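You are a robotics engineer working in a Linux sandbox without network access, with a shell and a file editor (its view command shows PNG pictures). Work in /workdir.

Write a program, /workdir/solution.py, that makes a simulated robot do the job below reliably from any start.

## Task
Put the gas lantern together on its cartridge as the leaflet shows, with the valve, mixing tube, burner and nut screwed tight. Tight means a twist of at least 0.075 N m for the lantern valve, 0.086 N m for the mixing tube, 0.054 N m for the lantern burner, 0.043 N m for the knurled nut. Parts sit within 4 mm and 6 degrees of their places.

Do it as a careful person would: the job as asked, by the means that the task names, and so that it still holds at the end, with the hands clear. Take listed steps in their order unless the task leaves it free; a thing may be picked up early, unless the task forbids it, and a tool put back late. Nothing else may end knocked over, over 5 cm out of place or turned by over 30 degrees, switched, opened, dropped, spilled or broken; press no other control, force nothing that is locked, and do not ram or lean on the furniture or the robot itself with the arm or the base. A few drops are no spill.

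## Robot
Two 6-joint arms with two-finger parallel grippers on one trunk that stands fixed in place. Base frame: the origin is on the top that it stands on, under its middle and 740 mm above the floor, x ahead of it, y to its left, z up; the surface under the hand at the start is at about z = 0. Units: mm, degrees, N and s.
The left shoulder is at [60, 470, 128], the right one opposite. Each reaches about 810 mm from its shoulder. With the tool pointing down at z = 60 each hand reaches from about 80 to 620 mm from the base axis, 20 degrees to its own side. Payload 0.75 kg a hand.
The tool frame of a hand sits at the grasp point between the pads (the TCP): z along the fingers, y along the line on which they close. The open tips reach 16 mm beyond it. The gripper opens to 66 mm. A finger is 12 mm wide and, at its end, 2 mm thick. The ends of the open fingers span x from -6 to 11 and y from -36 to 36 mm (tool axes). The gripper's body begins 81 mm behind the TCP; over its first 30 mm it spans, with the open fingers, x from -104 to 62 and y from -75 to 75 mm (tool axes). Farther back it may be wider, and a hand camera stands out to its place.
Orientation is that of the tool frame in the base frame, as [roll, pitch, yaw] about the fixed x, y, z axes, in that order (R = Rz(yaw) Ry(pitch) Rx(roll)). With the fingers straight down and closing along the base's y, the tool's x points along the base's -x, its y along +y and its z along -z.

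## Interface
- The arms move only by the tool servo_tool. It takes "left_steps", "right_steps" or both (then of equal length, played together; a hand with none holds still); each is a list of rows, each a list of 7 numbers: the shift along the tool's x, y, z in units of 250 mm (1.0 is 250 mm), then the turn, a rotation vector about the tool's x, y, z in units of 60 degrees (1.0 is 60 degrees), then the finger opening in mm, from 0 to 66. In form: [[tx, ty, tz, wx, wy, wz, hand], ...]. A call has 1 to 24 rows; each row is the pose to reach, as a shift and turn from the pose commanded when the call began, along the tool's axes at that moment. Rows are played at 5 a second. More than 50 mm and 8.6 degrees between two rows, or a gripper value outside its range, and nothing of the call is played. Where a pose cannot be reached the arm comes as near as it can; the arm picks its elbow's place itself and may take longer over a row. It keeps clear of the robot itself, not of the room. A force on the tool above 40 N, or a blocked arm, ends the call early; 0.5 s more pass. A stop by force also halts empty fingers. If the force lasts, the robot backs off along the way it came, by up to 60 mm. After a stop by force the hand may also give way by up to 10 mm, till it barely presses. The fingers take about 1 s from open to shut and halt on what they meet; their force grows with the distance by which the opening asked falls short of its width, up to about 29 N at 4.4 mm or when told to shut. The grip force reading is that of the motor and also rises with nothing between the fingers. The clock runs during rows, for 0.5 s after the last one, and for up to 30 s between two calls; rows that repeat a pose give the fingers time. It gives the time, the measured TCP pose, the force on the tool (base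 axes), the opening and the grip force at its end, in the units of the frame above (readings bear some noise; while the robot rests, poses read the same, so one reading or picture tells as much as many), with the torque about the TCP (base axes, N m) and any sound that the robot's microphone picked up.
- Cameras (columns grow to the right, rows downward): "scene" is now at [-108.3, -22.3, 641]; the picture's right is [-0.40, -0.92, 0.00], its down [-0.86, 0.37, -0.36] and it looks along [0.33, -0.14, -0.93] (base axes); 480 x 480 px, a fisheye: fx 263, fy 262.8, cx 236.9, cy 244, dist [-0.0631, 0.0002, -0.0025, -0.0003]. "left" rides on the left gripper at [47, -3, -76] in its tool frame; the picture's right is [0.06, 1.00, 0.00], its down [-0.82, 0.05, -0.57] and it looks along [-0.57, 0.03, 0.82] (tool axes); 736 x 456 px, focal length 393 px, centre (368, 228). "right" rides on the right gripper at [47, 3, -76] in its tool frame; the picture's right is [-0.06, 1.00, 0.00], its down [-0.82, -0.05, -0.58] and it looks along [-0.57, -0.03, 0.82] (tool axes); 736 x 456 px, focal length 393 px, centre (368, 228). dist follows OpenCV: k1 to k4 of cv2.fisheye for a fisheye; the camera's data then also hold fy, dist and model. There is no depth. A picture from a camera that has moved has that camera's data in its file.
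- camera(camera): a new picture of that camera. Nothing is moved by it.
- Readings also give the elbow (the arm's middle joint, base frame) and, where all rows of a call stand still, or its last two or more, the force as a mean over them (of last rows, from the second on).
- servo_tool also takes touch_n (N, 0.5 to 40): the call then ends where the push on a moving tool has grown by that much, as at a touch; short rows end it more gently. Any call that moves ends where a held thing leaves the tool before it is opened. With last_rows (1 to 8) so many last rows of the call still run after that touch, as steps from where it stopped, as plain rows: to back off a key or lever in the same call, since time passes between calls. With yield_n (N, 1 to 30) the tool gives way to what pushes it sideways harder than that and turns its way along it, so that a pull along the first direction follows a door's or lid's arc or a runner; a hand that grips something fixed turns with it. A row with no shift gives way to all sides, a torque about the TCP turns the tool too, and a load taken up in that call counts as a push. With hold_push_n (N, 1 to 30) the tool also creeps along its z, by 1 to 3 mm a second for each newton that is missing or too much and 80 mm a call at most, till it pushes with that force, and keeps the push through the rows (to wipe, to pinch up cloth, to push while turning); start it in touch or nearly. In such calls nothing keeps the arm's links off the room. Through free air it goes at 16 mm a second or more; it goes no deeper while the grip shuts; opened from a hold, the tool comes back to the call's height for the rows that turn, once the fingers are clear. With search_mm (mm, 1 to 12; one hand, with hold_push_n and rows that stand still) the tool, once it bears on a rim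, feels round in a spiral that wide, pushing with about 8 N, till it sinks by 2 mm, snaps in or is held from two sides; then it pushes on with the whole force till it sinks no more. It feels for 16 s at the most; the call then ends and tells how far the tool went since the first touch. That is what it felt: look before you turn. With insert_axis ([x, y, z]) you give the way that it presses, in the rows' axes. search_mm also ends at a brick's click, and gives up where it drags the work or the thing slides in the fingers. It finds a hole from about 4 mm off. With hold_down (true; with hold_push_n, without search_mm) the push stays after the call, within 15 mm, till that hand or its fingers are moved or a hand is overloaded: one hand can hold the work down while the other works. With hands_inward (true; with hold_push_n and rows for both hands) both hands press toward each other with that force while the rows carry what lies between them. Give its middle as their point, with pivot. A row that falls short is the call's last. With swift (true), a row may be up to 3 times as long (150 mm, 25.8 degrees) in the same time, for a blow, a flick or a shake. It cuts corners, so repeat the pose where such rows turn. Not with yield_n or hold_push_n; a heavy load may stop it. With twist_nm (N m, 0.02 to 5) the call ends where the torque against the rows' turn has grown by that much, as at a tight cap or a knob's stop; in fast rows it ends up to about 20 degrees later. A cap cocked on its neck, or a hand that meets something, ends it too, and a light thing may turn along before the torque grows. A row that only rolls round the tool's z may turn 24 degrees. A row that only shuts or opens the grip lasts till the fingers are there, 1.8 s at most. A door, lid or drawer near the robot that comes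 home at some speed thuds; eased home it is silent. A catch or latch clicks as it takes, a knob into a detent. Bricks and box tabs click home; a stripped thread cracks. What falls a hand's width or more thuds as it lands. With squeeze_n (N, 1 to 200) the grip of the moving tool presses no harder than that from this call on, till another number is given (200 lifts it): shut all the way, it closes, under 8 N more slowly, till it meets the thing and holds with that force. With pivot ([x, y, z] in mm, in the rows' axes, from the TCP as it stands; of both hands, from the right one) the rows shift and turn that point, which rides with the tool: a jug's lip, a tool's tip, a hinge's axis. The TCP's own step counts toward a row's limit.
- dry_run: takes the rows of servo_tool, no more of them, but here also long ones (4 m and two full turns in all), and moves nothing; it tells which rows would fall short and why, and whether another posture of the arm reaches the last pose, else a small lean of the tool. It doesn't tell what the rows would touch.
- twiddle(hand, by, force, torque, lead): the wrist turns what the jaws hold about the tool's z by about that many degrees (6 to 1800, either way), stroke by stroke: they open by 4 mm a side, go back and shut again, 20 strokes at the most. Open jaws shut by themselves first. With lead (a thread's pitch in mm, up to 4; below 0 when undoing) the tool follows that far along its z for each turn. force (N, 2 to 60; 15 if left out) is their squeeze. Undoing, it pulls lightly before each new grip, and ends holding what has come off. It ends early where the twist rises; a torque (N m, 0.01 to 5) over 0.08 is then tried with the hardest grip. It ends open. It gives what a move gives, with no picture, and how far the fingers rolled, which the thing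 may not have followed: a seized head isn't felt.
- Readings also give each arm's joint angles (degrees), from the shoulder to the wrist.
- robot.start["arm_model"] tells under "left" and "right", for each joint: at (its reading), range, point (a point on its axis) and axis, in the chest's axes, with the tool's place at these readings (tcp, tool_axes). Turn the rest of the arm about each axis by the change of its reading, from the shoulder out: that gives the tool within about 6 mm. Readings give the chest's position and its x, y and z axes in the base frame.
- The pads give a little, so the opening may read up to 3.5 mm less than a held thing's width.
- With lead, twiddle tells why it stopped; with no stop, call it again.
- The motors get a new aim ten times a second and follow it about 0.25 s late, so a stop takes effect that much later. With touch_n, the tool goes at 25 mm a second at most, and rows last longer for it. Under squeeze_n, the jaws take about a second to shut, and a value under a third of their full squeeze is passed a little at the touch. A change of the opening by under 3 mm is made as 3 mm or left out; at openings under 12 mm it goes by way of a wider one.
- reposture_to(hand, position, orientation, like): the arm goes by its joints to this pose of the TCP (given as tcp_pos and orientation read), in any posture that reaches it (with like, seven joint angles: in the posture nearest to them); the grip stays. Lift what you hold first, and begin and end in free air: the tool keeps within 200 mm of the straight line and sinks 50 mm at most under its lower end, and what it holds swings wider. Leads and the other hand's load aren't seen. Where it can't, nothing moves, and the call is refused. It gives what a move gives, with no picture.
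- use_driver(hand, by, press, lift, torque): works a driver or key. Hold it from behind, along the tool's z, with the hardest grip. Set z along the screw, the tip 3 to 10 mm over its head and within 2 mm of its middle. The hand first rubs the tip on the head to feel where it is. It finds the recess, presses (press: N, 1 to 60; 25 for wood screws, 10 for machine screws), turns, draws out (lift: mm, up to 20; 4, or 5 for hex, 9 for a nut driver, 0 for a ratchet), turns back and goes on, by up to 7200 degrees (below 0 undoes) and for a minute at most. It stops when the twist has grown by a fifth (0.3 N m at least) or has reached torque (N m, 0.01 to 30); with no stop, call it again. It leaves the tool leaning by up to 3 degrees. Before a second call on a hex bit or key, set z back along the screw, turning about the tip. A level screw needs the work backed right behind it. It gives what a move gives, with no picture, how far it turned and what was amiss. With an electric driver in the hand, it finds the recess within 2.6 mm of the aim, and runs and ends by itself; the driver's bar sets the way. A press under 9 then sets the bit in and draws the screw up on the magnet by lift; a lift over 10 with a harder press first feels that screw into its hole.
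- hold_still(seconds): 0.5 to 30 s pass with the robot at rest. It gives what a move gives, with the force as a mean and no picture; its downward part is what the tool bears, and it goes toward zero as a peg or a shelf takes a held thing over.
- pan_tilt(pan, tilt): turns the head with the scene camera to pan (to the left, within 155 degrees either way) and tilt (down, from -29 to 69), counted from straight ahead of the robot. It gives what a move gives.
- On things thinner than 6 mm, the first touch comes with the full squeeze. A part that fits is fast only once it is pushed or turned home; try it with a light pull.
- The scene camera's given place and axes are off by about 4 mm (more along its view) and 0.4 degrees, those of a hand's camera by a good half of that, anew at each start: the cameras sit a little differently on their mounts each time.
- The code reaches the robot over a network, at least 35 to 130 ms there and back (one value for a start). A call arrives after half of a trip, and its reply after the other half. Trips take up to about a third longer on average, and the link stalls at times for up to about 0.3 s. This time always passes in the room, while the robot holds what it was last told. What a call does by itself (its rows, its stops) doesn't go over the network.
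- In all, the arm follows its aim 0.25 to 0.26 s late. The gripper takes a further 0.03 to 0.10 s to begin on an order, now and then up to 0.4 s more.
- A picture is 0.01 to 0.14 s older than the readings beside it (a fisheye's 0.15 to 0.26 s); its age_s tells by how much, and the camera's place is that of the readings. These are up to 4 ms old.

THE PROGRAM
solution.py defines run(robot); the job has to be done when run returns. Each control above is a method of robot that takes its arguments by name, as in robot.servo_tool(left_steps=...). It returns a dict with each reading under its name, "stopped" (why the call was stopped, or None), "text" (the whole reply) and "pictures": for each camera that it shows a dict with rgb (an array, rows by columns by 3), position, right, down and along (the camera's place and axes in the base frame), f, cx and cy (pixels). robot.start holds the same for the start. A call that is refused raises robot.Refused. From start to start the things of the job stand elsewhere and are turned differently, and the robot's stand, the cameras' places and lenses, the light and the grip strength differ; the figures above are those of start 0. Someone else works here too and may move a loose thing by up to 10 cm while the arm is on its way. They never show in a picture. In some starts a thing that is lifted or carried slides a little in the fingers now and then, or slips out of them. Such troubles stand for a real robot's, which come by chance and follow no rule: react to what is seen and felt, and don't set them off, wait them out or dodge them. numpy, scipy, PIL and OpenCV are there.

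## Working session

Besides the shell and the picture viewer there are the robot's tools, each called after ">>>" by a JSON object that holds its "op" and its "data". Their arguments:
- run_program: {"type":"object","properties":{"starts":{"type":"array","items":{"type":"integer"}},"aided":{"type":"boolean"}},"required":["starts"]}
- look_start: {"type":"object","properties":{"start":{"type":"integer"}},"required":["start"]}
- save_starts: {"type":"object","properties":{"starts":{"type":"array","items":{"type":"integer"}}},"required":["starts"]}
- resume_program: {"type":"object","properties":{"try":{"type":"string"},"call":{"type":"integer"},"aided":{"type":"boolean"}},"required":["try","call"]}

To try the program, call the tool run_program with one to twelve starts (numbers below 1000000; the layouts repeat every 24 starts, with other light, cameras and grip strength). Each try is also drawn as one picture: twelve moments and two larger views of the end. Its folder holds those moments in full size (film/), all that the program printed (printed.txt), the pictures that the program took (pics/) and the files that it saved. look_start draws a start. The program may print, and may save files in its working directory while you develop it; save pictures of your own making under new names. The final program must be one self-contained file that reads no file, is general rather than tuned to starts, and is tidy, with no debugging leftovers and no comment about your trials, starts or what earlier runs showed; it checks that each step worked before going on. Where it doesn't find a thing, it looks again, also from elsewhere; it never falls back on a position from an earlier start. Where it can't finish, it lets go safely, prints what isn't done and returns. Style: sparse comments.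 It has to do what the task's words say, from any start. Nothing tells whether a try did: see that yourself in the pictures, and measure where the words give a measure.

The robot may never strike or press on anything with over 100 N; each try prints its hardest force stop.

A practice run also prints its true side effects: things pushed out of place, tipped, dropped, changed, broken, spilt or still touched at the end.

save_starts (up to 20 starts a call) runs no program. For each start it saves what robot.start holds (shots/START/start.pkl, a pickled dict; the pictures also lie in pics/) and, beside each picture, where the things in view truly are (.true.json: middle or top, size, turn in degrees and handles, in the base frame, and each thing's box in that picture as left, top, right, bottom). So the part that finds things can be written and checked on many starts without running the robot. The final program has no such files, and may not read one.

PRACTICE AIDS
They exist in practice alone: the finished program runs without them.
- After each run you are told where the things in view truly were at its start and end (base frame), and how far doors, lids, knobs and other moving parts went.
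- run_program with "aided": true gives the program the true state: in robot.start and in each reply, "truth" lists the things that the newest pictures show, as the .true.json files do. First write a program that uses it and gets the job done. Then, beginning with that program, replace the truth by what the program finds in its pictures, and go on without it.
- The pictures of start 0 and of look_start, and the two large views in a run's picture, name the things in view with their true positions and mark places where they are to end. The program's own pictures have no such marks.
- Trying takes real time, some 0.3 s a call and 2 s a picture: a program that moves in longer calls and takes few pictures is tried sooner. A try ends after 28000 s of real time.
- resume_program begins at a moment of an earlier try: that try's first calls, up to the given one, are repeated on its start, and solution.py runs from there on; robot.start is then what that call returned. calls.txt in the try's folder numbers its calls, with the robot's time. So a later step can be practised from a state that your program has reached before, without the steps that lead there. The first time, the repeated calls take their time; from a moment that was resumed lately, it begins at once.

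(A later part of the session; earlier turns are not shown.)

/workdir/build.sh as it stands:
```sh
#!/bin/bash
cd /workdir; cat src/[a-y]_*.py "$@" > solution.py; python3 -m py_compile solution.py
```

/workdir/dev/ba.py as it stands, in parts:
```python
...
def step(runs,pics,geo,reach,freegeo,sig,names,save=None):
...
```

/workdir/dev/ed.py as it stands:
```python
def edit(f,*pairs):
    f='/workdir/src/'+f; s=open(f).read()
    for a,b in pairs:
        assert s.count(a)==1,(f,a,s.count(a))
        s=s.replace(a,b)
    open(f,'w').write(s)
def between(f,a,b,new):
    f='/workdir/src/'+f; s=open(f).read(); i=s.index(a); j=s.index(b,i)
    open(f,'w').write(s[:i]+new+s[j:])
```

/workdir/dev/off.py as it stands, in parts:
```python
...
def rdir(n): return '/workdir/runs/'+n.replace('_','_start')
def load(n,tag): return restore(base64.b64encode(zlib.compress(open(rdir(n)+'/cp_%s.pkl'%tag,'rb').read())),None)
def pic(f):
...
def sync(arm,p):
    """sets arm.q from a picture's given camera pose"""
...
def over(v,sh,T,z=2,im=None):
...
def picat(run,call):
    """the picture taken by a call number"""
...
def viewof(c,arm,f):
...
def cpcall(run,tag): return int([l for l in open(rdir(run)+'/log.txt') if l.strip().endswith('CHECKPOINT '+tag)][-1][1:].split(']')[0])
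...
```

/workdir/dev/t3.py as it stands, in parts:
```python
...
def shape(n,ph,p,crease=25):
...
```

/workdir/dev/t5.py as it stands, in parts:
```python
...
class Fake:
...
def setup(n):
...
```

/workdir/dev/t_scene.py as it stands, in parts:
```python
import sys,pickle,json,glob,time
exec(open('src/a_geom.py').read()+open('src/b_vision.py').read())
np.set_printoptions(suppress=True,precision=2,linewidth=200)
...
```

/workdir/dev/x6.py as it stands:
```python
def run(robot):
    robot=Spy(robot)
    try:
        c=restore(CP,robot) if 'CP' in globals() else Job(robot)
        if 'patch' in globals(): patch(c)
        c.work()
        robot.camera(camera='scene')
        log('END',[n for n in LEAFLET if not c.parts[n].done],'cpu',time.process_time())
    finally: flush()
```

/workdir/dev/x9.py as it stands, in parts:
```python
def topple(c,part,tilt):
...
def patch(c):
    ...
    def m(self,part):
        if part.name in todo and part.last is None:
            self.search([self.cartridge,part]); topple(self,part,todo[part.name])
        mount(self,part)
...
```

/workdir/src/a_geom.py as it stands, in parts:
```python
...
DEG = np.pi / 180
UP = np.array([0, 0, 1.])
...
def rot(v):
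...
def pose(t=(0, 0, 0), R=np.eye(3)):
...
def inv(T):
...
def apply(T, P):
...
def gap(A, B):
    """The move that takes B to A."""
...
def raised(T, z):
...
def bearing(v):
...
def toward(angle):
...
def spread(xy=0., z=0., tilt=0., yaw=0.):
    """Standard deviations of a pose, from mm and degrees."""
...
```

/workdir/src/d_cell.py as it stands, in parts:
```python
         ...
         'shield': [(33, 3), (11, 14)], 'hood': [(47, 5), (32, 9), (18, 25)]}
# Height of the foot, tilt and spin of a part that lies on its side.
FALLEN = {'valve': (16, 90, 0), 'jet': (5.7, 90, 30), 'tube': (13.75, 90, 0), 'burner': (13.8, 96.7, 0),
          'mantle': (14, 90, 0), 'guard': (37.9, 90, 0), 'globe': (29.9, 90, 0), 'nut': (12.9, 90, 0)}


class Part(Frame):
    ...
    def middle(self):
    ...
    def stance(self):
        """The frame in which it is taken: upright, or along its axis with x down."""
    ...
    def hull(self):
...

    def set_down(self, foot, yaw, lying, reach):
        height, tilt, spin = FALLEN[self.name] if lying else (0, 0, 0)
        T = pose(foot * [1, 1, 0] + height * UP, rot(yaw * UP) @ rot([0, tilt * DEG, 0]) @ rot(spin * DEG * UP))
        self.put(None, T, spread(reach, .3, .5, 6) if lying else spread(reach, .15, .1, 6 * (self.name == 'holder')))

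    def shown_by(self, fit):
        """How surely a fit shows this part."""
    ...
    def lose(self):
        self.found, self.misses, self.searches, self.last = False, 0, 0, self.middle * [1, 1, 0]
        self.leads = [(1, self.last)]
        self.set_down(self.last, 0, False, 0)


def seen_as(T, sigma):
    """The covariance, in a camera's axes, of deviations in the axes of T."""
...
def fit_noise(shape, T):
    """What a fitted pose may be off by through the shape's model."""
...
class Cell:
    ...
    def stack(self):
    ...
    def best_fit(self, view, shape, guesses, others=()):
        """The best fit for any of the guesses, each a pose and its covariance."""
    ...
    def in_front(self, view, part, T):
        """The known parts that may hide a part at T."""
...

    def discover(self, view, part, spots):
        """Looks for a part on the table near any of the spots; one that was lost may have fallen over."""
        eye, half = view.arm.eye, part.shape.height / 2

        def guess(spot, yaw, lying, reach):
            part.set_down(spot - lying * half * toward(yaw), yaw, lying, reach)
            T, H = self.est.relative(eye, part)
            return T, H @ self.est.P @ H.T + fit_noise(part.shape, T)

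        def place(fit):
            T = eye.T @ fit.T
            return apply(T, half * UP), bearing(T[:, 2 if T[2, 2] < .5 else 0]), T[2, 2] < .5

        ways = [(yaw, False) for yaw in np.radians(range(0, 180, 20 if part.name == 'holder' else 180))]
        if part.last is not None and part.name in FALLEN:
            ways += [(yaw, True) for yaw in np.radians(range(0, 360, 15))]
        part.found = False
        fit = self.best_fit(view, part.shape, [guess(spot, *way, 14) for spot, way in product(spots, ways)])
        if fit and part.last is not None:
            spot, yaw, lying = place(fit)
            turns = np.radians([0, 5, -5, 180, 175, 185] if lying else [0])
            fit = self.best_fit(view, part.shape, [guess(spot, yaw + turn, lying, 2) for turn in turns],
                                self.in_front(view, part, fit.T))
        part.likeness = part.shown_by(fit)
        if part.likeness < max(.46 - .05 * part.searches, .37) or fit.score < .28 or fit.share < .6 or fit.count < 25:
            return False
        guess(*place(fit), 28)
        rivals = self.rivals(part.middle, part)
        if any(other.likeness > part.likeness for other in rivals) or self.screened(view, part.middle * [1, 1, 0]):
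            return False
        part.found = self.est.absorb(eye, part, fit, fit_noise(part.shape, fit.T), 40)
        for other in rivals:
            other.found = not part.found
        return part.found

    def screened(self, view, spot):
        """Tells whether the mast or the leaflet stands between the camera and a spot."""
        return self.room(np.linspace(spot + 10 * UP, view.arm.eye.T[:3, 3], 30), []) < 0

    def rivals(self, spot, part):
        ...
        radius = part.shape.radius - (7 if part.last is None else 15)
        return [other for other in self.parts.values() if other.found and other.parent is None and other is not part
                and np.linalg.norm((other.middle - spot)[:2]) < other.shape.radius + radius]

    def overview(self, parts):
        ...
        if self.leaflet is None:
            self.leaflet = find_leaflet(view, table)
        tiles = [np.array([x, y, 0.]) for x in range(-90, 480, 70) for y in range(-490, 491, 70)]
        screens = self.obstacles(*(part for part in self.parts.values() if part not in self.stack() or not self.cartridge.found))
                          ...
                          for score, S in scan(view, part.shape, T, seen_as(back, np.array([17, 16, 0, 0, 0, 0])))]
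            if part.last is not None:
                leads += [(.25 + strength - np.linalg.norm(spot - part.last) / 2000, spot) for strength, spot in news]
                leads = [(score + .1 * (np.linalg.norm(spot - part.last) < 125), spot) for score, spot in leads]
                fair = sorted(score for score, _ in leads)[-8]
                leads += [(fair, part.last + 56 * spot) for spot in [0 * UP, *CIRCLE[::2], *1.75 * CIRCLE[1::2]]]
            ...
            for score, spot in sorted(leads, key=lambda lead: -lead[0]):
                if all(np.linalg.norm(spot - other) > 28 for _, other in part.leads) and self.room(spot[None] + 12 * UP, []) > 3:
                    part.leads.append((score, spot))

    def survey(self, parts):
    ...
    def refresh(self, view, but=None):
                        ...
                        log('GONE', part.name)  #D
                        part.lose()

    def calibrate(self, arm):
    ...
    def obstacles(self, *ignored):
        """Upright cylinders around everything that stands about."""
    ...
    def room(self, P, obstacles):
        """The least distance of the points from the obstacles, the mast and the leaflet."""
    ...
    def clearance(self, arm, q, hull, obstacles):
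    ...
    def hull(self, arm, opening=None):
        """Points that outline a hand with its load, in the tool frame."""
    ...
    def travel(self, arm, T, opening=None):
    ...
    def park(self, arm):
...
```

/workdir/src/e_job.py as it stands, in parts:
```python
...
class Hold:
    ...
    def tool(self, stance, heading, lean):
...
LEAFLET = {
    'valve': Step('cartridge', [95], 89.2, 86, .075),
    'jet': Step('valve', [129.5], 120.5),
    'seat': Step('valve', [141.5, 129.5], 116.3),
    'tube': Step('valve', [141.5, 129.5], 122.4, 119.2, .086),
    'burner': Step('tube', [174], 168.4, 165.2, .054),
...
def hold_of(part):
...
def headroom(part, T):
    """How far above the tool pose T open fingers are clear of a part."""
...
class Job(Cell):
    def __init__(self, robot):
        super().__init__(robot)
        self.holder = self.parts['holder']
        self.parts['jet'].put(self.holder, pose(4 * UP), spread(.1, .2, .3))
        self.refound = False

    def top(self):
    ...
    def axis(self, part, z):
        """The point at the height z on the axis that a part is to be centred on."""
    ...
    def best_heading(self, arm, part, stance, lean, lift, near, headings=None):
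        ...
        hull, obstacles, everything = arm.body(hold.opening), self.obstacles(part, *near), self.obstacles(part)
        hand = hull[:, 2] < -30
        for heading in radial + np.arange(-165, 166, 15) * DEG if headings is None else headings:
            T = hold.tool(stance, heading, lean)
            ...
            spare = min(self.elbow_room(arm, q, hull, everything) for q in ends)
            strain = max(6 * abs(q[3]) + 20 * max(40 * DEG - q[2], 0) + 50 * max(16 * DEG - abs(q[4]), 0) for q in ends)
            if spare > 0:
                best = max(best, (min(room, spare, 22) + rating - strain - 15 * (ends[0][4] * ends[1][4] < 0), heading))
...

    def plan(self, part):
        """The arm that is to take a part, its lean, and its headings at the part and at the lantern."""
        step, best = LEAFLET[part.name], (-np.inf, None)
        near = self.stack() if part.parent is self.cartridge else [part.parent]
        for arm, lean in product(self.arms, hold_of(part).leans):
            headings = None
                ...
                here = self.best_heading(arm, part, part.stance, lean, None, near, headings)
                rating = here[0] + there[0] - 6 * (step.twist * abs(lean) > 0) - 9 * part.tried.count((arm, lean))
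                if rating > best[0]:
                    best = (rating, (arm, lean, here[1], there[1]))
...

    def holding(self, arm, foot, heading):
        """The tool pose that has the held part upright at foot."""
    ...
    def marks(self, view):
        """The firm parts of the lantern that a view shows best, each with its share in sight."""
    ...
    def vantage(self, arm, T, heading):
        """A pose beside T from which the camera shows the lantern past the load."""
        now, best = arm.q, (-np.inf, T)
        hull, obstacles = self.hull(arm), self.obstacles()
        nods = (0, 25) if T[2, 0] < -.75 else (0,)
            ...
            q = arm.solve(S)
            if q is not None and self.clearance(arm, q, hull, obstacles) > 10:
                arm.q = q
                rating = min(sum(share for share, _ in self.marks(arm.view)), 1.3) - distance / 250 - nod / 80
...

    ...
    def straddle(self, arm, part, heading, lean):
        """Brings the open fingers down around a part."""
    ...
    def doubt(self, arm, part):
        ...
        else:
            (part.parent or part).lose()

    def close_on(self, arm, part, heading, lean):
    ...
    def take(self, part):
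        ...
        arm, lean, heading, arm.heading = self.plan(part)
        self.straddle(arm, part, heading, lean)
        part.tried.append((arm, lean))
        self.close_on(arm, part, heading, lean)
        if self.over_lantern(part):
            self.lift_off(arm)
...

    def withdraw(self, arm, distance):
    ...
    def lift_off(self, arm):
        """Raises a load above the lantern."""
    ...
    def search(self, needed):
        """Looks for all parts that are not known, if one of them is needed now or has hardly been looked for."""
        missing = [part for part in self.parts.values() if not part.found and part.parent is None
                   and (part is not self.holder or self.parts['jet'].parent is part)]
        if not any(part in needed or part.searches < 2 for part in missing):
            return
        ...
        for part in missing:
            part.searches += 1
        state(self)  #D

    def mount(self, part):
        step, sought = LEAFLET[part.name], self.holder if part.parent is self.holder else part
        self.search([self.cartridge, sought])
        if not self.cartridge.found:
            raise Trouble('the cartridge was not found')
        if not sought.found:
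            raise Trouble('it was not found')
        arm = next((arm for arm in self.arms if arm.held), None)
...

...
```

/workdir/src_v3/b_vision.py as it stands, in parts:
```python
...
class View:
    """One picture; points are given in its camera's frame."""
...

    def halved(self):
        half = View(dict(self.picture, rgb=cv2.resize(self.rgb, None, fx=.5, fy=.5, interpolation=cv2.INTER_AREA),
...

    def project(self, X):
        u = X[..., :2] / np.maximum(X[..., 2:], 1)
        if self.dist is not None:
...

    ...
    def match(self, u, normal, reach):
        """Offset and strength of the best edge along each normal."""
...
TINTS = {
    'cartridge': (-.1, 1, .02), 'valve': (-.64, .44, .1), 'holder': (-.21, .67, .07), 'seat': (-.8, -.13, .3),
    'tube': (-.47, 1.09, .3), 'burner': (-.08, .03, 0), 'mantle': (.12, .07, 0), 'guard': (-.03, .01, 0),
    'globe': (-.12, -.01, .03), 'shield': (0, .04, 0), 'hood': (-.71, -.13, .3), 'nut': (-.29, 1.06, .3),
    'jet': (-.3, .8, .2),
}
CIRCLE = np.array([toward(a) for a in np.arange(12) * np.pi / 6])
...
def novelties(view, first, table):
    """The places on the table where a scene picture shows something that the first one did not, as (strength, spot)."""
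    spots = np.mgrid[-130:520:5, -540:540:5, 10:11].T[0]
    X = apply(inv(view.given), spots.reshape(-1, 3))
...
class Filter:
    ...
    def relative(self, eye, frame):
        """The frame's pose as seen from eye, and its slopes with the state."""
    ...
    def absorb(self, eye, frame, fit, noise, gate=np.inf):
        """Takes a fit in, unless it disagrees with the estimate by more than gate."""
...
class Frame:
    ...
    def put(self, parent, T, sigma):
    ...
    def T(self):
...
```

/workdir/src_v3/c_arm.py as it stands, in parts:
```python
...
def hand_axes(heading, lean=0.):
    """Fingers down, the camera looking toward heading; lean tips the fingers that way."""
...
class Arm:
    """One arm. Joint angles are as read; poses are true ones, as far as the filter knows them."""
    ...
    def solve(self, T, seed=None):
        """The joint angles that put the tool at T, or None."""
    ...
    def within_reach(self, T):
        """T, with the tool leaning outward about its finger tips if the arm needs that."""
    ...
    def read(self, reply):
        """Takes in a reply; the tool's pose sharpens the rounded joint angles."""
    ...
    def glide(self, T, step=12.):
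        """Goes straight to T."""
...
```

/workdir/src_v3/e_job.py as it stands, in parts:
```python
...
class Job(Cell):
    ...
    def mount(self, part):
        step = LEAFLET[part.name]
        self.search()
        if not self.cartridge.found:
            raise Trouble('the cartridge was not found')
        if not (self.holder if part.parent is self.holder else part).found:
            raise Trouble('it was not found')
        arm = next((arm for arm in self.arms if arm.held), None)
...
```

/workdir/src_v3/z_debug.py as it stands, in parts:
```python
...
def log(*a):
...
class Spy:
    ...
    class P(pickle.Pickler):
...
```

View /tmp/m.jpg

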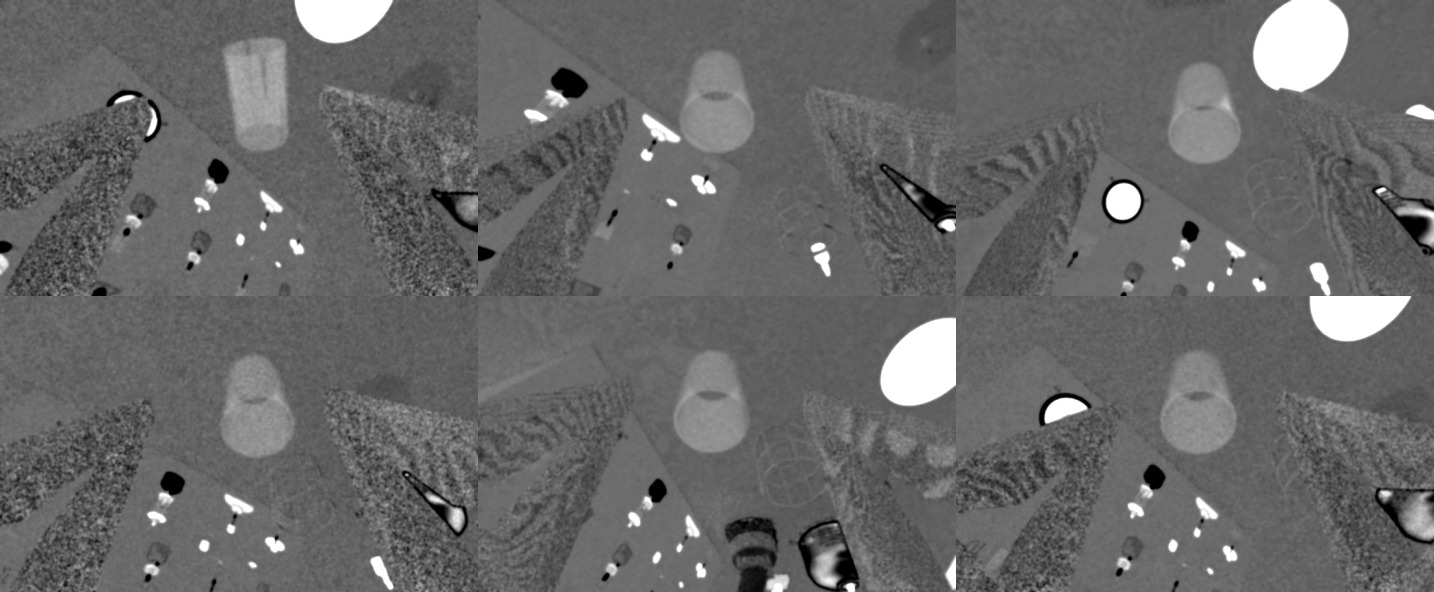

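```bash
cd /workdir && python3 - <<'E'
exec(open('dev/ed.py').read())
edit('a_geom.py',("""    def project(self, X):
""","""    def greens(self):
        \"\"\"The picture's green tint alone, in which glass stands out.\"\"\"
        r, g, b = cv2.GaussianBlur(self.smooth + 8, (0, 0), 1).transpose(2, 0, 1)
        tint = g / np.sqrt(r * b)
        green = View(dict(self.picture, rgb=np.dstack([100 * (tint / np.median(tint)) ** 8] * 3)))
        green.blind = self.blind
        return green

    def project(self, X):
""") ) if 'def halved' in open('src/a_geom.py').read() else edit('b_vision.py',("""    def project(self, X):
""","""    def greens(self):
        \"\"\"The picture's green tint alone, in which glass stands out.\"\"\"
        r, g, b = cv2.GaussianBlur(self.smooth + 8, (0, 0), 1).transpose(2, 0, 1)
        tint = g / np.sqrt(r * b)
        green = View(dict(self.picture, rgb=np.dstack([100 * (tint / np.median(tint)) ** 8] * 3)))
        green.blind = self.blind
        return green

    def project(self, X):
"""))
E
cat > /tmp/a.py <<'E'
exec(open('/workdir/dev/off.py').read())
import re
ims=[]
for run in ('026_12','026_4','026_1','027_10','027_2','027_6'):
    L=open(rdir(run)+'/log.txt').read().split('\n'); calls=sorted({int(l[1:].split(']')[0]) for l in L if '-> globe' in l})
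    a,b=cpcall(run,'globe_held'),cpcall(run,'globe')
    for call in calls:
        c=load(run,'guard' if call<a else 'globe_held' if call<b-3 else 'globe'); f=picat(run,call); arm=c.arms['right' in f]; part=c.parts['globe']
        sync(arm,pic(f))
        if arm.q is None: continue
        arm.width=59 if part.parent is arm.tool else 66
        v=viewof(c,arm,f); T,H=c.est.relative(arm.eye,part)
        cov=H@c.est.P@H.T+seen_as(inv(arm.eye.T),spread(3,1,.2,0) if part.parent is None else spread(3,3,2,0))
        out=[]
        for w in (v,v.greens()):
            fit=_best(c,w,part.shape,[(T,cov)],c.in_front(v,part,T))
            d=gap(arm.eye.T@fit.T,part.T); out.append('%.2f n%d %s %s'%(fit.score,fit.count,d[:3].round(1),(d[3:5]/DEG).round(1)))
        print(run,call,'table' if call<a else 'held' if call<b-3 else 'on',' | '.join(out))
E
python3 /tmp/a.py | sed 's/  */ /g; s/\[ /[/g'
```

```text
026_12 381 table 0.38 n256 [0.5 -1. 0.9] [-0.1 -0. ] | 0.24 n259 [0.8 0.2 -0.4] [0. 0.]
026_12 580 table 0.35 n263 [1.1 0. 0.3] [-0. -0.] | 0.27 n262 [1.5 0.1 -0.3] [0.1 0.1]
026_12 582 table 0.34 n341 [1.7 0.5 0.2] [0.1 -0.1] | 0.25 n337 [1.9 0.4 -0.2] [0. -0.1]
026_12 593 held 0.33 n388 [0. 0. -0.1] [0. 0.] | 0.28 n384 [-1.2 -1.3 0.3] [-0.7 0.6]
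026_12 595 held 0.37 n404 [-0.6 -1.3 0.1] [-1.8 0.7] | 0.20 n405 [-0.5 -1.4 0.3] [-1.6 0.9]
026_12 599 held 0.35 n381 [-0.6 -0.5 0.1] [-0.4 0.4] | 0.23 n378 [-0.4 -1.3 0.2] [-0.8 0.1]
026_12 616 on 0.30 n319 [1.5 0.2 0.5] [0. -0.1] | 0.26 n314 [1. -0.3 -0.2] [-0.8 0.3]
026_4 42 table 0.43 n300 [-0.5 -0.8 0.7] [-0. -0.] | 0.28 n298 [0.6 0.2 -1.1] [0.1 -0.1]
026_4 464 table 0.40 n216 [-0.1 -0.4 0.4] [-0. -0.] | 0.33 n218 [0.5 0. -0.6] [-0. 0.]
026_4 466 table 0.40 n332 [0.2 -0.8 0.4] [-0.1 -0.1] | 0.28 n329 [0.6 -0.4 -0.2] [-0.1 0.1]
026_4 476 held 0.31 n436 [0.8 1.3 -0.7] [-1.7 1.2] | 0.23 n443 [-1.2 -0.1 -0.3] [-3. 3.5]
026_4 478 held 0.46 n401 [-1.6 -3.1 0.8] [-1.1 -0. ] | 0.24 n385 [-1.7 -3.4 0.8] [-0.2 -0.1]
026_4 482 held 0.34 n413 [0.3 5. -0.9] [2.4 -0.3] | 0.22 n392 [-1.2 -3. 1.4] [-1.9 0.8]
026_4 487 held 0.31 n403 [2.7 2.3 -1.3] [0.6 -2.4] | 0.21 n413 [1.5 2.2 -0.8] [-0.3 -1.9]
026_4 552 on 0.34 n316 [0.5 1. 0.4] [0.5 -0.3] | 0.28 n307 [0.2 0.2 -0.2] [-0.4 -0. ]
026_1 41 table 0.40 n306 [-0.5 -0.3 1.2] [-0. -0.] | 0.21 n301 [0.5 1.3 -0.4] [0.1 -0.1]
026_1 460 table 0.40 n259 [-0.3 -0.1 0.9] [-0. -0.] | 0.23 n257 [0.2 0.5 -0.1] [0. 0.]
026_1 462 table 0.40 n344 [-0.4 0. 0.9] [0. 0.] | 0.25 n342 [-0.2 0.4 0.5] [0.1 0.1]
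026_1 471 held 0.32 n457 [2.2 5. -2. ] [1.5 -0.5] | 0.24 n435 [0.6 2. -1.1] [1.2 1.3]
026_1 473 held 0.34 n411 [-2.6 0.8 -0.4] [3. 0.3] | 0.20 n453 [-1. 2.7 -1.1] [-0.6 -1.3]
026_1 477 held 0.39 n395 [-0.8 2.5 -0.7] [4.6 -1.2] | 0.20 n459 [0. 4. -1.6] [-2.7 -0.4]
026_1 543 on 0.36 n326 [-0.3 0.2 0.5] [0. 0.] | 0.24 n333 [1.9 1.9 0.3] [0.4 -0.9]
027_10 42 table 0.43 n304 [1.6 -0.5 0.6] [0. -0.1] | 0.28 n303 [1.1 -1.3 -0.6] [-0. 0.1]
027_10 440 table 0.53 n263 [-0.3 0.7 -0.5] [-0.1 -0. ] | 0.27 n263 [-0. 0.2 -0.2] [0. -0.]
027_10 442 table 0.55 n353 [-0.1 0.2 -0. ] [0.3 0.1] | 0.21 n353 [0.1 -0.4 0.3] [-0. -0.]
027_10 453 held 0.59 n352 [0. 0. -0.] [-0. -0.] | 0.35 n339 [-0.5 0.4 -0.3] [-0. 0.3]
027_10 456 held 0.58 n217 [1.2 3.6 2. ] [-5.7 -0.1] | 0.40 n215 [1.1 4.1 1.8] [-5.7 0.4]
027_10 460 held 0.68 n206 [0.4 -2.2 4.4] [-4.6 0.4] | 0.42 n200 [-0.2 3.3 3.7] [-4.7 0.9]
027_10 475 on 0.60 n309 [1.1 0.4 0.1] [-0.1 -0.2] | 0.27 n305 [0.8 2. -0.5] [-0.1 0.5]
027_2 44 table 0.40 n307 [-0. -0.8 1.1] [-0.1 -0.1] | 0.27 n309 [0.6 -0.2 -0.3] [-0. -0.]
027_2 405 table 0.39 n221 [0.3 -0.8 -0.2] [0. -0.1] | 0.29 n223 [-0.5 -2.1 -0.3] [0. 0.]
027_2 440 table 0.43 n260 [0.6 -0.9 -0.4] [0.1 -0.1] | 0.29 n263 [0.8 -1.2 -0.7] [-0. -0.]
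027_2 442 table 0.41 n339 [0.7 -1.4 0.3] [-0.2 -0.1] | 0.29 n335 [1.1 -0.8 -0.4] [-0. -0.1]
027_2 451 held 0.36 n396 [2.4 0.3 -0.4] [-0.2 -2.2] | 0.23 n403 [0.7 -0.5 -0.2] [-0.5 -0.3]
027_2 453 held 0.41 n400 [1.2 2.4 -0.9] [1. -1.1] | 0.23 n411 [0.9 0.9 -0.6] [-0.8 -0.4]
027_2 457 held 0.41 n381 [0.5 -0.4 -0.2] [0.3 -1. ] | 0.26 n389 [1. 0.5 -0.6] [0.1 -1. ]
027_2 473 on 0.33 n299 [1. 0.5 -0.3] [0.5 -0.2] | 0.27 n292 [1.5 0.1 -0.5] [0.1 -0.3]
027_6 43 table 0.38 n312 [0.3 -0.1 0.7] [0. -0.] | 0.27 n306 [1. -0.3 -0.2] [-0.1 -0.1]
027_6 463 table 0.46 n258 [0.1 -0.4 1.2] [-0.1 -0. ] | 0.25 n257 [0.4 -0.2 0.7] [0. -0.1]
027_6 465 table 0.39 n337 [0.9 0.3 0.8] [0.2 -0.2] | 0.18 n338 [0.8 -0.4 0.9] [-0.2 0.1]
027_6 476 held 0.35 n426 [2.1 0.4 0.1] [0. -1.4] | 0.25 n420 [0.1 -0.8 -0.3] [-0.8 -0.1]
027_6 478 held 0.46 n413 [0.4 -1.4 0.2] [-0.5 -0.5] | 0.24 n421 [0.7 -0.4 -0.2] [-0.5 -0.4]
027_6 482 held 0.42 n413 [0.3 0.3 -0.1] [0.3 -0.5] | 0.28 n406 [0.6 -1. 0.1] [-0.4 -0.7]
027_6 507 on 0.41 n322 [-0.3 0.9 1. ] [0.6 0.1] | 0.28 n319 [-0.5 0.6 0.7] [0.1 0.3]
```

```bash
cd /workdir && cat > /tmp/a.py <<'E'
exec(open('/workdir/dev/off.py').read())
import re,collections
D=collections.defaultdict(list)
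for run in ('026_12','026_4','026_1','027_10','027_2','027_6','028_8','028_21'):
    L=open(rdir(run)+'/log.txt').read().split('\n'); end=next(i for i,l in enumerate(L) if 'STATE' in l)
    c=load(run,'valve_held'); seen=set()
    for l in L[:end]:
        m=re.match(r'\[(\d+)\] +-> (\w+) True',l)
        if not m or m[2] in seen or m[2] in re.findall(r'(\w+) WRONG',L[end]): continue
        seen.add(m[2]); part=c.parts[m[2]]
        if part.parent is not None: continue
        f=picat(run,int(m[1])); arm=c.arms['right' in f]; q=arm.q; sync(arm,pic(f))
        if arm.q is None: arm.q=q; continue
        arm.width=66; v=viewof(c,arm,f); T=inv(arm.eye.T)@part.T; sh=part.shape
        around=np.median(v.tint(apply(T,CIRCLE*(sh.radius+14))),0); inside=v.tint(apply(T,CIRCLE*sh.radius/2+UP*min(sh.height/2,15))).mean(0)
        D[m[2]].append(inside-around); arm.q=q
for n,d in D.items(): d=np.array(d); print(n,len(d),TINTS[n],'min',d.min(0).round(3),'max',d.max(0).round(3))
E
python3 /tmp/a.py | sed 's/  */ /g; s/\[ /[/g'
```

```text
cartridge 8 (-0.1, 1, 0.02) min [-0.17 0.93 -0. ] max [0.17 1.2 0.05]
nut 8 (-0.29, 1.06, 0.3) min [-0.39 1.23 0.37] max [-0.12 1.3 0.38]
hood 8 (-0.71, -0.13, 0.3) min [-0.81 -0.14 0.29] max [-0.77 -0.11 0.32]
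shield 8 (0, 0.04, 0) min [-0.28 0.02 -0.03] max [0.2 0.14 -0. ]
mantle 8 (0.12, 0.07, 0) min [-0.22 0.06 0. ] max [-0. 0.08 0.01]
tube 8 (-0.47, 1.09, 0.3) min [-0.56 1.17 0.3 ] max [-0.39 1.3 0.36]
holder 6 (-0.21, 0.67, 0.07) min [-0.22 0.6 0.05] max [-0.17 0.67 0.07]
seat 8 (-0.8, -0.13, 0.3) min [-0.69 -0.06 0.09] max [-0.35 -0.01 0.17]
burner 8 (-0.08, 0.03, 0) min [-0.01 0.04 -0.01] max [0.12 0.04 -0. ]
guard 8 (-0.03, 0.01, 0) min [-0.14 0. -0. ] max [0.01 0.02 0. ]
globe 7 (-0.12, -0.01, 0.03) min [-0.1 -0.01 0.02] max [-0.07 0. 0.02]
```

```bash
cd /workdir && cat > /tmp/a.py <<'E'
exec(open('/workdir/dev/off.py').read())
import pickle
for s in sorted(os.listdir('/workdir/shots'),key=lambda s:int(s) if s.isdigit() else -1)[:24]:
    try: st=pickle.load(open('/workdir/shots/%s/start.pkl'%s,'rb'))
    except Exception as e: continue
    v=View(st['pictures']['scene']); back=inv(v.given); out=[]
    for y in (-330,-180,180,330):
        xs=np.arange(-20,-260,-3.); t=v.tint(apply(back,np.c_[xs,0*xs+y,0*xs])); d=np.linalg.norm((t[2:]-t[:-2])*[1,2,4],axis=1)
        k=np.where(d>.15)[0]; out.append(int(xs[k[0]+1]) if len(k) else None)
    print(s,out,end='; ')
E
python3 /tmp/a.py
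```

```text
0 [-65, -65, -68, -71]; 1 [-23, -71, -68, -65]; 2 [-65, -65, -62, -65]; 3 [-65, -65, -68, -65]; 4 [-68, -71, -71, -71]; 5 [-65, -65, -68, -68]; 6 [-62, -62, -62, -62]; 7 [-71, -71, -68, -68]; 8 [-74, -74, -71, -71]; 9 [-77, -80, -77, -23]; 10 [None, -176, -101, -227]; 11 [-65, -65, -65, -65]; 12 [-65, -65, -65, -65]; 13 [-71, -71, -71, -71]; 14 [-62, -65, -65, -65]; 15 [-62, -65, -23, -62]; 16 [-68, -68, -65, -65]; 17 [-65, -65, -65, -65]; 18 [-71, -71, -23, -71]; 19 [-23, -65, -65, -68]; 20 [-68, -68, -68, -68]; 21 [-65, -65, -59, -56]; 22 [-62, -62, -65, -23]; 23 [-68, -68, -71, -71]; 
```

```bash
cd /workdir && python3 - <<'E'
exec(open('dev/ed.py').read())
edit('d_cell.py',
("""# Height of the foot, tilt and spin of a part that lies on its side.
FALLEN = {'valve': (16, 90, 0), 'jet': (5.7, 90, 30), 'tube': (13.75, 90, 0), 'burner': (13.8, 96.7, 0),
          'mantle': (14, 90, 0), 'guard': (37.9, 90, 0), 'globe': (29.9, 90, 0), 'nut': (12.9, 90, 0)}
""","""# How a part may rest, as the height of its foot, its tilt and its spin; the jet may lie on its holder.
STANDING = (0, 0, 0)
FALLEN = {'valve': [(16, 90, 0)], 'jet': [(5.6, 90, 30), (17.3, 90, 30)], 'tube': [(13.75, 90, 0), (19.8, 106.7, 0)],
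          'burner': [(13.8, 96.7, 0)], 'mantle': [(14, 90, 0)], 'guard': [(37.9, 90, 0)], 'globe': [(29.9, 90, 0)],
          'nut': [(12.9, 90, 0)]}
TABLE_EDGE = -62
"""),
("""    def set_down(self, foot, yaw, lying, reach):
        height, tilt, spin = FALLEN[self.name] if lying else (0, 0, 0)
""","""    def set_down(self, foot, yaw, posture, reach):
        height, tilt, spin = posture
"""),
("if lying else spread(reach, .15","if tilt else spread(reach, .15"),
("""        self.found, self.misses, self.searches, self.last = False, 0, 0, self.middle * [1, 1, 0]
        self.leads = [(1, self.last)]
        self.set_down(self.last, 0, False, 0)
""","""        if self.parent or self.last is None:
            self.last, self.searches = self.middle * [1, 1, 0], 0
        self.found, self.misses, self.leads = False, 0, [(1, self.last)]
        self.set_down(self.last, 0, STANDING, 0)
"""),
("""        return [other for other in self.parts.values() if other.found and other.parent is None and other is not part
                and np.linalg.norm""","""        return [other for other in self.parts.values() if other.found and other.parent is None and other is not part
                and {part.name, other.name} != {'jet', 'holder'}
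                and np.linalg.norm"""),
("for x in range(-90, 480, 70) for y","for x in range(-25, 480, 70) for y"),
("""            if part.last is not None:
                leads += [(.25 + strength - np.linalg.norm(spot - part.last) / 2000, spot) for strength, spot in news]
                leads = [(score + .1 * (np.linalg.norm(spot - part.last) < 125), spot) for score, spot in leads]
""","""            if part.last is not None:
                leads = [(score + (.1 if np.linalg.norm(spot - part.last) < 125 else -.15), spot) for score, spot in leads]
                leads += [(.35 + strength - np.linalg.norm(spot - part.last) / 1200, spot) for strength, spot in news]
"""),
("""                if all(np.linalg.norm(spot - other) > 28 for _, other in part.leads) and self.room(spot[None] + 12 * UP, []) > 3:
                    part.leads.append((score, spot))
""","""                if (spot[0] > TABLE_EDGE and self.room(spot[None] + 12 * UP, []) > 3
                        and all(np.linalg.norm(spot - other) > 28 for _, other in part.leads)):
                    part.leads.append((score, spot))
"""),
)
between('d_cell.py',"    def discover(","    def screened","""    def discover(self, view, part, spots):
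        \"\"\"Looks for a part on the table near any of the spots; one that was lost may have fallen over.\"\"\"
        eye, half, lost = view.arm.eye, part.shape.height / 2, part.last is not None
        postures = [STANDING] + FALLEN.get(part.name, []) * lost

        def guess(spot, yaw, posture, reach):
            part.set_down(spot - half * np.sin(posture[1] * DEG) * toward(yaw), yaw, posture, reach)
            T, H = self.est.relative(eye, part)
            return T, H @ self.est.P @ H.T + fit_noise(part.shape, T)

        def place(fit):
            T = eye.T @ fit.T
            posture = min(postures, key=lambda p: abs(p[0] - T[2, 3]) + abs(p[1] - np.arccos(T[2, 2].clip(-1, 1)) / DEG))
            return apply(T, half * UP), bearing(T[:, 2 if posture[1] else 0]), posture

        ways = [(yaw, STANDING) for yaw in np.radians(range(0, 180, 20 if part.name == 'holder' else 180))]
        ways += product(np.radians(range(0, 360, 15)), postures[1:2])
        part.found = False
        fit = self.best_fit(view.greens() if part.name == 'globe' else view, part.shape,
                            [guess(spot, *way, 14) for spot, way in product(spots, ways)])
        if fit and (lost or part.name == 'globe'):
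            spot, yaw, posture = place(fit)
            ways = product(yaw + np.radians([0, 6, -6, 180, 174, 186]), postures[1:]) if posture[1] else [(yaw, posture)]
            fit = self.best_fit(view, part.shape, [guess(spot, *way, 3) for way in ways], self.in_front(view, part, fit.T))
        part.likeness = part.shown_by(fit)
        if part.likeness < max(.46 - .05 * (part.searches + lost), .37) or fit.share < .6 or fit.count < 25:
            return False
        guess(*place(fit), 28)
        rivals, spot = self.rivals(part.middle, part), part.middle * [1, 1, 0]
        if any(other.likeness > part.likeness for other in rivals) or self.screened(view, spot) or spot[0] < TABLE_EDGE:
            return False
        part.found = self.est.absorb(eye, part, fit, fit_noise(part.shape, fit.T), 40)
        for other in rivals:
            other.found = not part.found
        return part.found

""")
edit('b_vision.py',("np.mgrid[-130:520:5,","np.mgrid[-55:520:5,"))
edit('e_job.py',
("""        self.holder = self.parts['holder']
        self.parts['jet'].put(self.holder, pose(4 * UP), spread(.1, .2, .3))
        self.refound = False
""","""        self.jet, self.holder = self.parts['jet'], self.parts['holder']
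        self.refound = False
        self.stow_jet()

    def stow_jet(self):
        self.jet.put(self.holder, pose(4 * UP), spread(.1, .2, .3))
"""),
("""            strain = max(6 * abs(q[3]) + 20 * max(40 * DEG - q[2], 0) + 50 * max(16 * DEG - abs(q[4]), 0) for q in ends)
""","""            strain = max(6 * abs(q[3]) + 20 * max(40 * DEG - q[2], 0) + 50 * max(bend - abs(q[4]), 0) for q in ends)
"""),
("""        hand = hull[:, 2] < -30
""","""        hand, bend = hull[:, 2] < -30, (30 if part.lying else 16) * DEG
"""),
("""        near = self.stack() if part.parent is self.cartridge else [part.parent]
""","""        near = self.stack() if part.parent is self.cartridge else [self.holder] * int(part.middle[2] > 11 and part is self.jet)
"""),
("""                rating = here[0] + there[0] - 6 * (step.twist * abs(lean) > 0) - 9 * part.tried.count((arm, lean))
""","""                rating = here[0] + there[0] - 3 * part.tried.count((arm, lean)) ** 2
                rating -= 8 * (lean > 0) if part.lying else 6 * (step.twist * lean > 0)
"""),
("""        now, best = arm.q, (-np.inf, T)
""","""        now, goal, best = arm.q, arm.solve(T), (-np.inf, T)
"""),
("""            if q is not None and self.clearance(arm, q, hull, obstacles) > 10:
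""","""            if q is None or q[4] * goal[4] < 0 or abs(q[3] - goal[3]) > 1:
                continue
            if self.clearance(arm, q, hull, obstacles) > 10:
"""),
("""            (part.parent or part).lose()
""","""            part.lose()
"""),
("""        self.straddle(arm, part, heading, lean)
        part.tried.append((arm, lean))
""","""        part.tried.append((arm, lean))
        self.straddle(arm, part, heading, lean)
"""),
("""                   and (part is not self.holder or self.parts['jet'].parent is part)]
""","""                   and not (part is self.holder and self.jet.done)]
"""),
("""            part.searches += 1
""","""            part.searches += 1
        if self.jet in missing and not self.jet.found:
            # It may have dropped back into its holder.
            self.stow_jet()
"""),
("""        step, sought = LEAFLET[part.name], self.holder if part.parent is self.holder else part
        self.search([self.cartridge, sought])
""","""        step = LEAFLET[part.name]
        self.search([self.cartridge, part, part.parent])
"""),
("""        if not sought.found:
""","""        if not (self.holder if part.parent is self.holder else part).found:
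"""),
)
E
cat dev/t5.py
```

```text
exec(open('/workdir/dev/off.py').read())
import pickle
class Fake:
    def __init__(s,n): s.start=pickle.load(open('/workdir/shots/%d/start.pkl'%n,'rb'))
def truth(n):
    out={}
    for f in glob.glob('/workdir/shots/%d/**/*.true.json'%n,recursive=True):
        j=json.load(open(f))
        for t in (j if isinstance(j,list) else j.get('things',j)): out[t['name']]=t
    return out
def setup(n):
    c=Job(Fake(n)); tr=truth(n)
    for name,p in c.parts.items():
        t=tr.get(NAMES[name])
        if t: p.put(None,pose(np.array(t['centre'])*[1,1,0],rot(t['yaw']*DEG*UP)),spread()); p.found=True
    cart=c.cartridge; t=tr['gas cartridge']; cart.put(None,pose(cart.foot+8*toward((t['yaw']-90)*DEG)),spread())
    t=tr.get('lantern leaflet',dict(yaw=-90,centre=[900,0,0])); a=t['yaw']*DEG
    c.leaflet=pose(np.array(t['centre'])*[1,1,0]-96*toward(a+np.pi/2),rot(a*UP))
    c.parts['jet'].put(c.parts['holder'],pose(4*UP),spread())
    return c
if __name__=='__main__':
  for n in range(24):
    c=setup(n); out=[]
    for name,step in LEAFLET.items():
        p=c.parts[name]
        if not p.found and name!='jet': out.append(name+'?'); continue
        try: pl=c.plan(p)
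        except Trouble: pl=None
        out.append('%s:%s'%(name[:2],'%s%d'%(pl[0].side[0],pl[1]/DEG+.1) if pl else 'NONE%s'%p.foot[:2].round()))
        p.put(c.cartridge,pose(step.home*UP),spread()); p.found=True
    print(n,c.cartridge.foot[:2].round(),*out,flush=True)
```

```bash
cd /workdir && python3 - <<'E'
exec(open('dev/ed.py').read())
edit('e_job.py',("if self.jet in missing and not self.jet.found:","if self.jet in missing and not self.jet.found and self.jet.searches > 1:"))
E
cat > dev/t7.py <<'E'
src=open('/workdir/dev/t5.py').read(); exec(src[:src.index("if __name__")])
import traceback
def follow(self,path,opening=None):
    self.q=path[-1]
    if opening is not None: self.opening=self.width=opening
Arm.follow=follow
n=int(sys.argv[1]); rng=np.random.default_rng(n); c=setup(n); out=[]
for a in c.arms:
    a.view=View(Fake(n).start['pictures'][a.side]); a.view.arm=a; c.park(a)
for name,step in LEAFLET.items():
    p=c.parts[name]
    if name in FALLEN and (p.found or name=='jet'):
      origin=p.foot*[1,1,0]
      for rep in range(2):
        p.found=False
        for k in range(50):
            spot=origin+np.r_[rng.normal(size=2)*30,0]; yaw=rng.uniform(0,2*np.pi); post=FALLEN[name][rng.integers(len(FALLEN[name])) if name!='jet' else 0]
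            p.set_down(spot-p.shape.height/2*toward(yaw),yaw,post,1)
            if c.room(apply(p.T,p.hull),c.obstacles(p))>0 and spot[0]>-50: break
        p.found=True; stage='plan'
        try:
            arm,lean,heading,arm.heading=c.plan(p); hold=hold_of(p); stage='above'
            T=hold.tool(p.stance,heading,lean); high=headroom(p,T)
            c.travel(arm,arm.within_reach(raised(T,high)@pose(-40*UP)),hold.opening); stage='down'
            for z in (high,5): arm.glide(arm.within_reach(raised(T,z)),8)
            assert arm.solve(T,arm.q) is not None
            arm.glide(T); held=inv(arm.tool.T)@p.stance@pose(R=rot(heading*UP)); held[1,3]=-hold.side
            p.put(arm.tool,held@pose(R=rot([0,rng.normal()*2*DEG,0])),spread()); arm.held=p; stage='up'
            arm.glide(raised(T,13)); arm.glide(arm.within_reach(raised(T,13)@pose(-25*UP))); stage='vantage'
            aim=lambda z: c.holding(arm,c.axis(p,z),arm.heading)
            c.travel(arm,c.vantage(arm,arm.within_reach(aim(c.top()+14)),arm.heading)); stage='over'
            share=sum(s for s,_ in c.marks(arm.view))
            c.lift_off(arm); arm.glide(arm.within_reach(aim(c.top()+11))); stage='lower'
            arm.glide(aim(step.rest),6); stage='leave'; c.withdraw(arm,min(p.shape.height-hold.tips,50)+22)
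            out.append('%s:%s%d%s'%(name[:3],arm.side[0],round(lean/DEG),'' if share>.15 else '(blind)'))
        except (Trouble,AssertionError) as e: out.append('%s:FAIL-%s'%(name[:3],stage))
        for a in c.arms:
            a.held=None; a.parked=True; a.q=a.solve(pose(a.shoulder*[1,1,0]+[190,0,250],hand_axes(0)))
    p.put(c.cartridge,pose(step.home*UP),spread()); p.found=p.done=True
print(n,*out,flush=True)
E
nproc; time (seq 0 23 | OMP_NUM_THREADS=1 OPENBLAS_NUM_THREADS=1 xargs -P 4 -n 1 python3 dev/t7.py > /tmp/t7.txt 2>&1); head -5 /tmp/t7.txt; tr ' ' '\n' < /tmp/t7.txt | grep : | sed 's/:[lr]/:/' | sort | uniq -c | awk '{printf "%s×%s ",$2,$1}'
```

```text
2
2 val:FAIL-plan val:l-70 jet:l-58 jet:l72 tub:l-70 tub:l-58 bur:l-58 bur:l-58 man:l-58 man:l-58 gua:l-58 gua:r58 glo:FAIL-plan glo:r-58 nut:r-58 nut:r58
1 val:l-58 val:l-70 jet:r-58 jet:l-58 tub:FAIL-plan tub:r-70 bur:l-58 bur:l-58 man:l58 man:l-58 gua:r-58 gua:r-58 glo:r-58 glo:r-70 nut:r-58 nut:r-58
3 val:l-58 val:l-58 jet:l-70 jet:r-70 tub:l-70 tub:FAIL-plan bur:l-58 bur:l-58 man:l-58 man:l58 gua:l-58 gua:r58 glo:r58 glo:r-58 nut:r-58 nut:r-58
0 val:l-70 val:l-58 jet:r-70 jet:r-58 tub:l-70 tub:r-58 bur:l-58 bur:l-70 man:l-58 man:l-58 gua:r50 gua:r58 glo:r-70 glo:r58 nut:r-58 nut:r-58
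5 val:l-58 val:l-58 jet:l-58 jet:l72 tub:l72 tub:FAIL-plan bur:r-58 bur:l-58 man:l-58 man:l-58 gua:FAIL-plan gua:r-58 glo:r-58 glo:r-58 nut:r-70 nut:r-70
bur:-58×40 bur:-70×7 bur:58×1 glo:-58×24 glo:-70×11 glo:58×7 glo:72×1 glo:FAIL-plan×5 gua:-58×25 gua:50×6 gua:58×9 gua:FAIL-plan×8 jet:-58×22 jet:-70×21 jet:72×2 jet:FAIL-plan×3 man:-58×36 man:-70×7 man:58×5 nut:-58×29 nut:-70×10 nut:58×3 nut:FAIL-plan×6 tub:-58×19 tub:-70×22 tub:72×1 tub:FAIL-plan×6 val:-58×27 val:-70×13 val:72(blind)×1 val:FAIL-plan×7 
real	3m44.535s
user	7m24.102s
sys	0m1.016s
```

```bash
cd /workdir && python3 - <<'E'
s=open('dev/x9.py').read()
s=s.replace("""if part.name in todo and part.last is None:
            self.search([self.cartridge,part]); topple(self,part,todo[part.name])""","""if part.name in todo:
            self.search([self.cartridge,part,part.parent]); topple(self,part,todo[part.name]); del todo[part.name]""")
s=s[:s.index('PLANS={')]+"""PLANS={55:dict(valve=1,tube=1,burner=1,mantle=1,nut=1), 232:dict(jet=0,seat=0,tube=0,burner=0,mantle=0,guard=0,globe=0,shield=0,hood=0,nut=0),
       9:dict(guard=1,globe=1,burner=1), None:dict(jet=1,valve=1)}
"""
open('dev/x9.py','w').write(s)
E
./build.sh src/z_debug.py dev/x9.py dev/x6.py
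```

```text
(no output)
```

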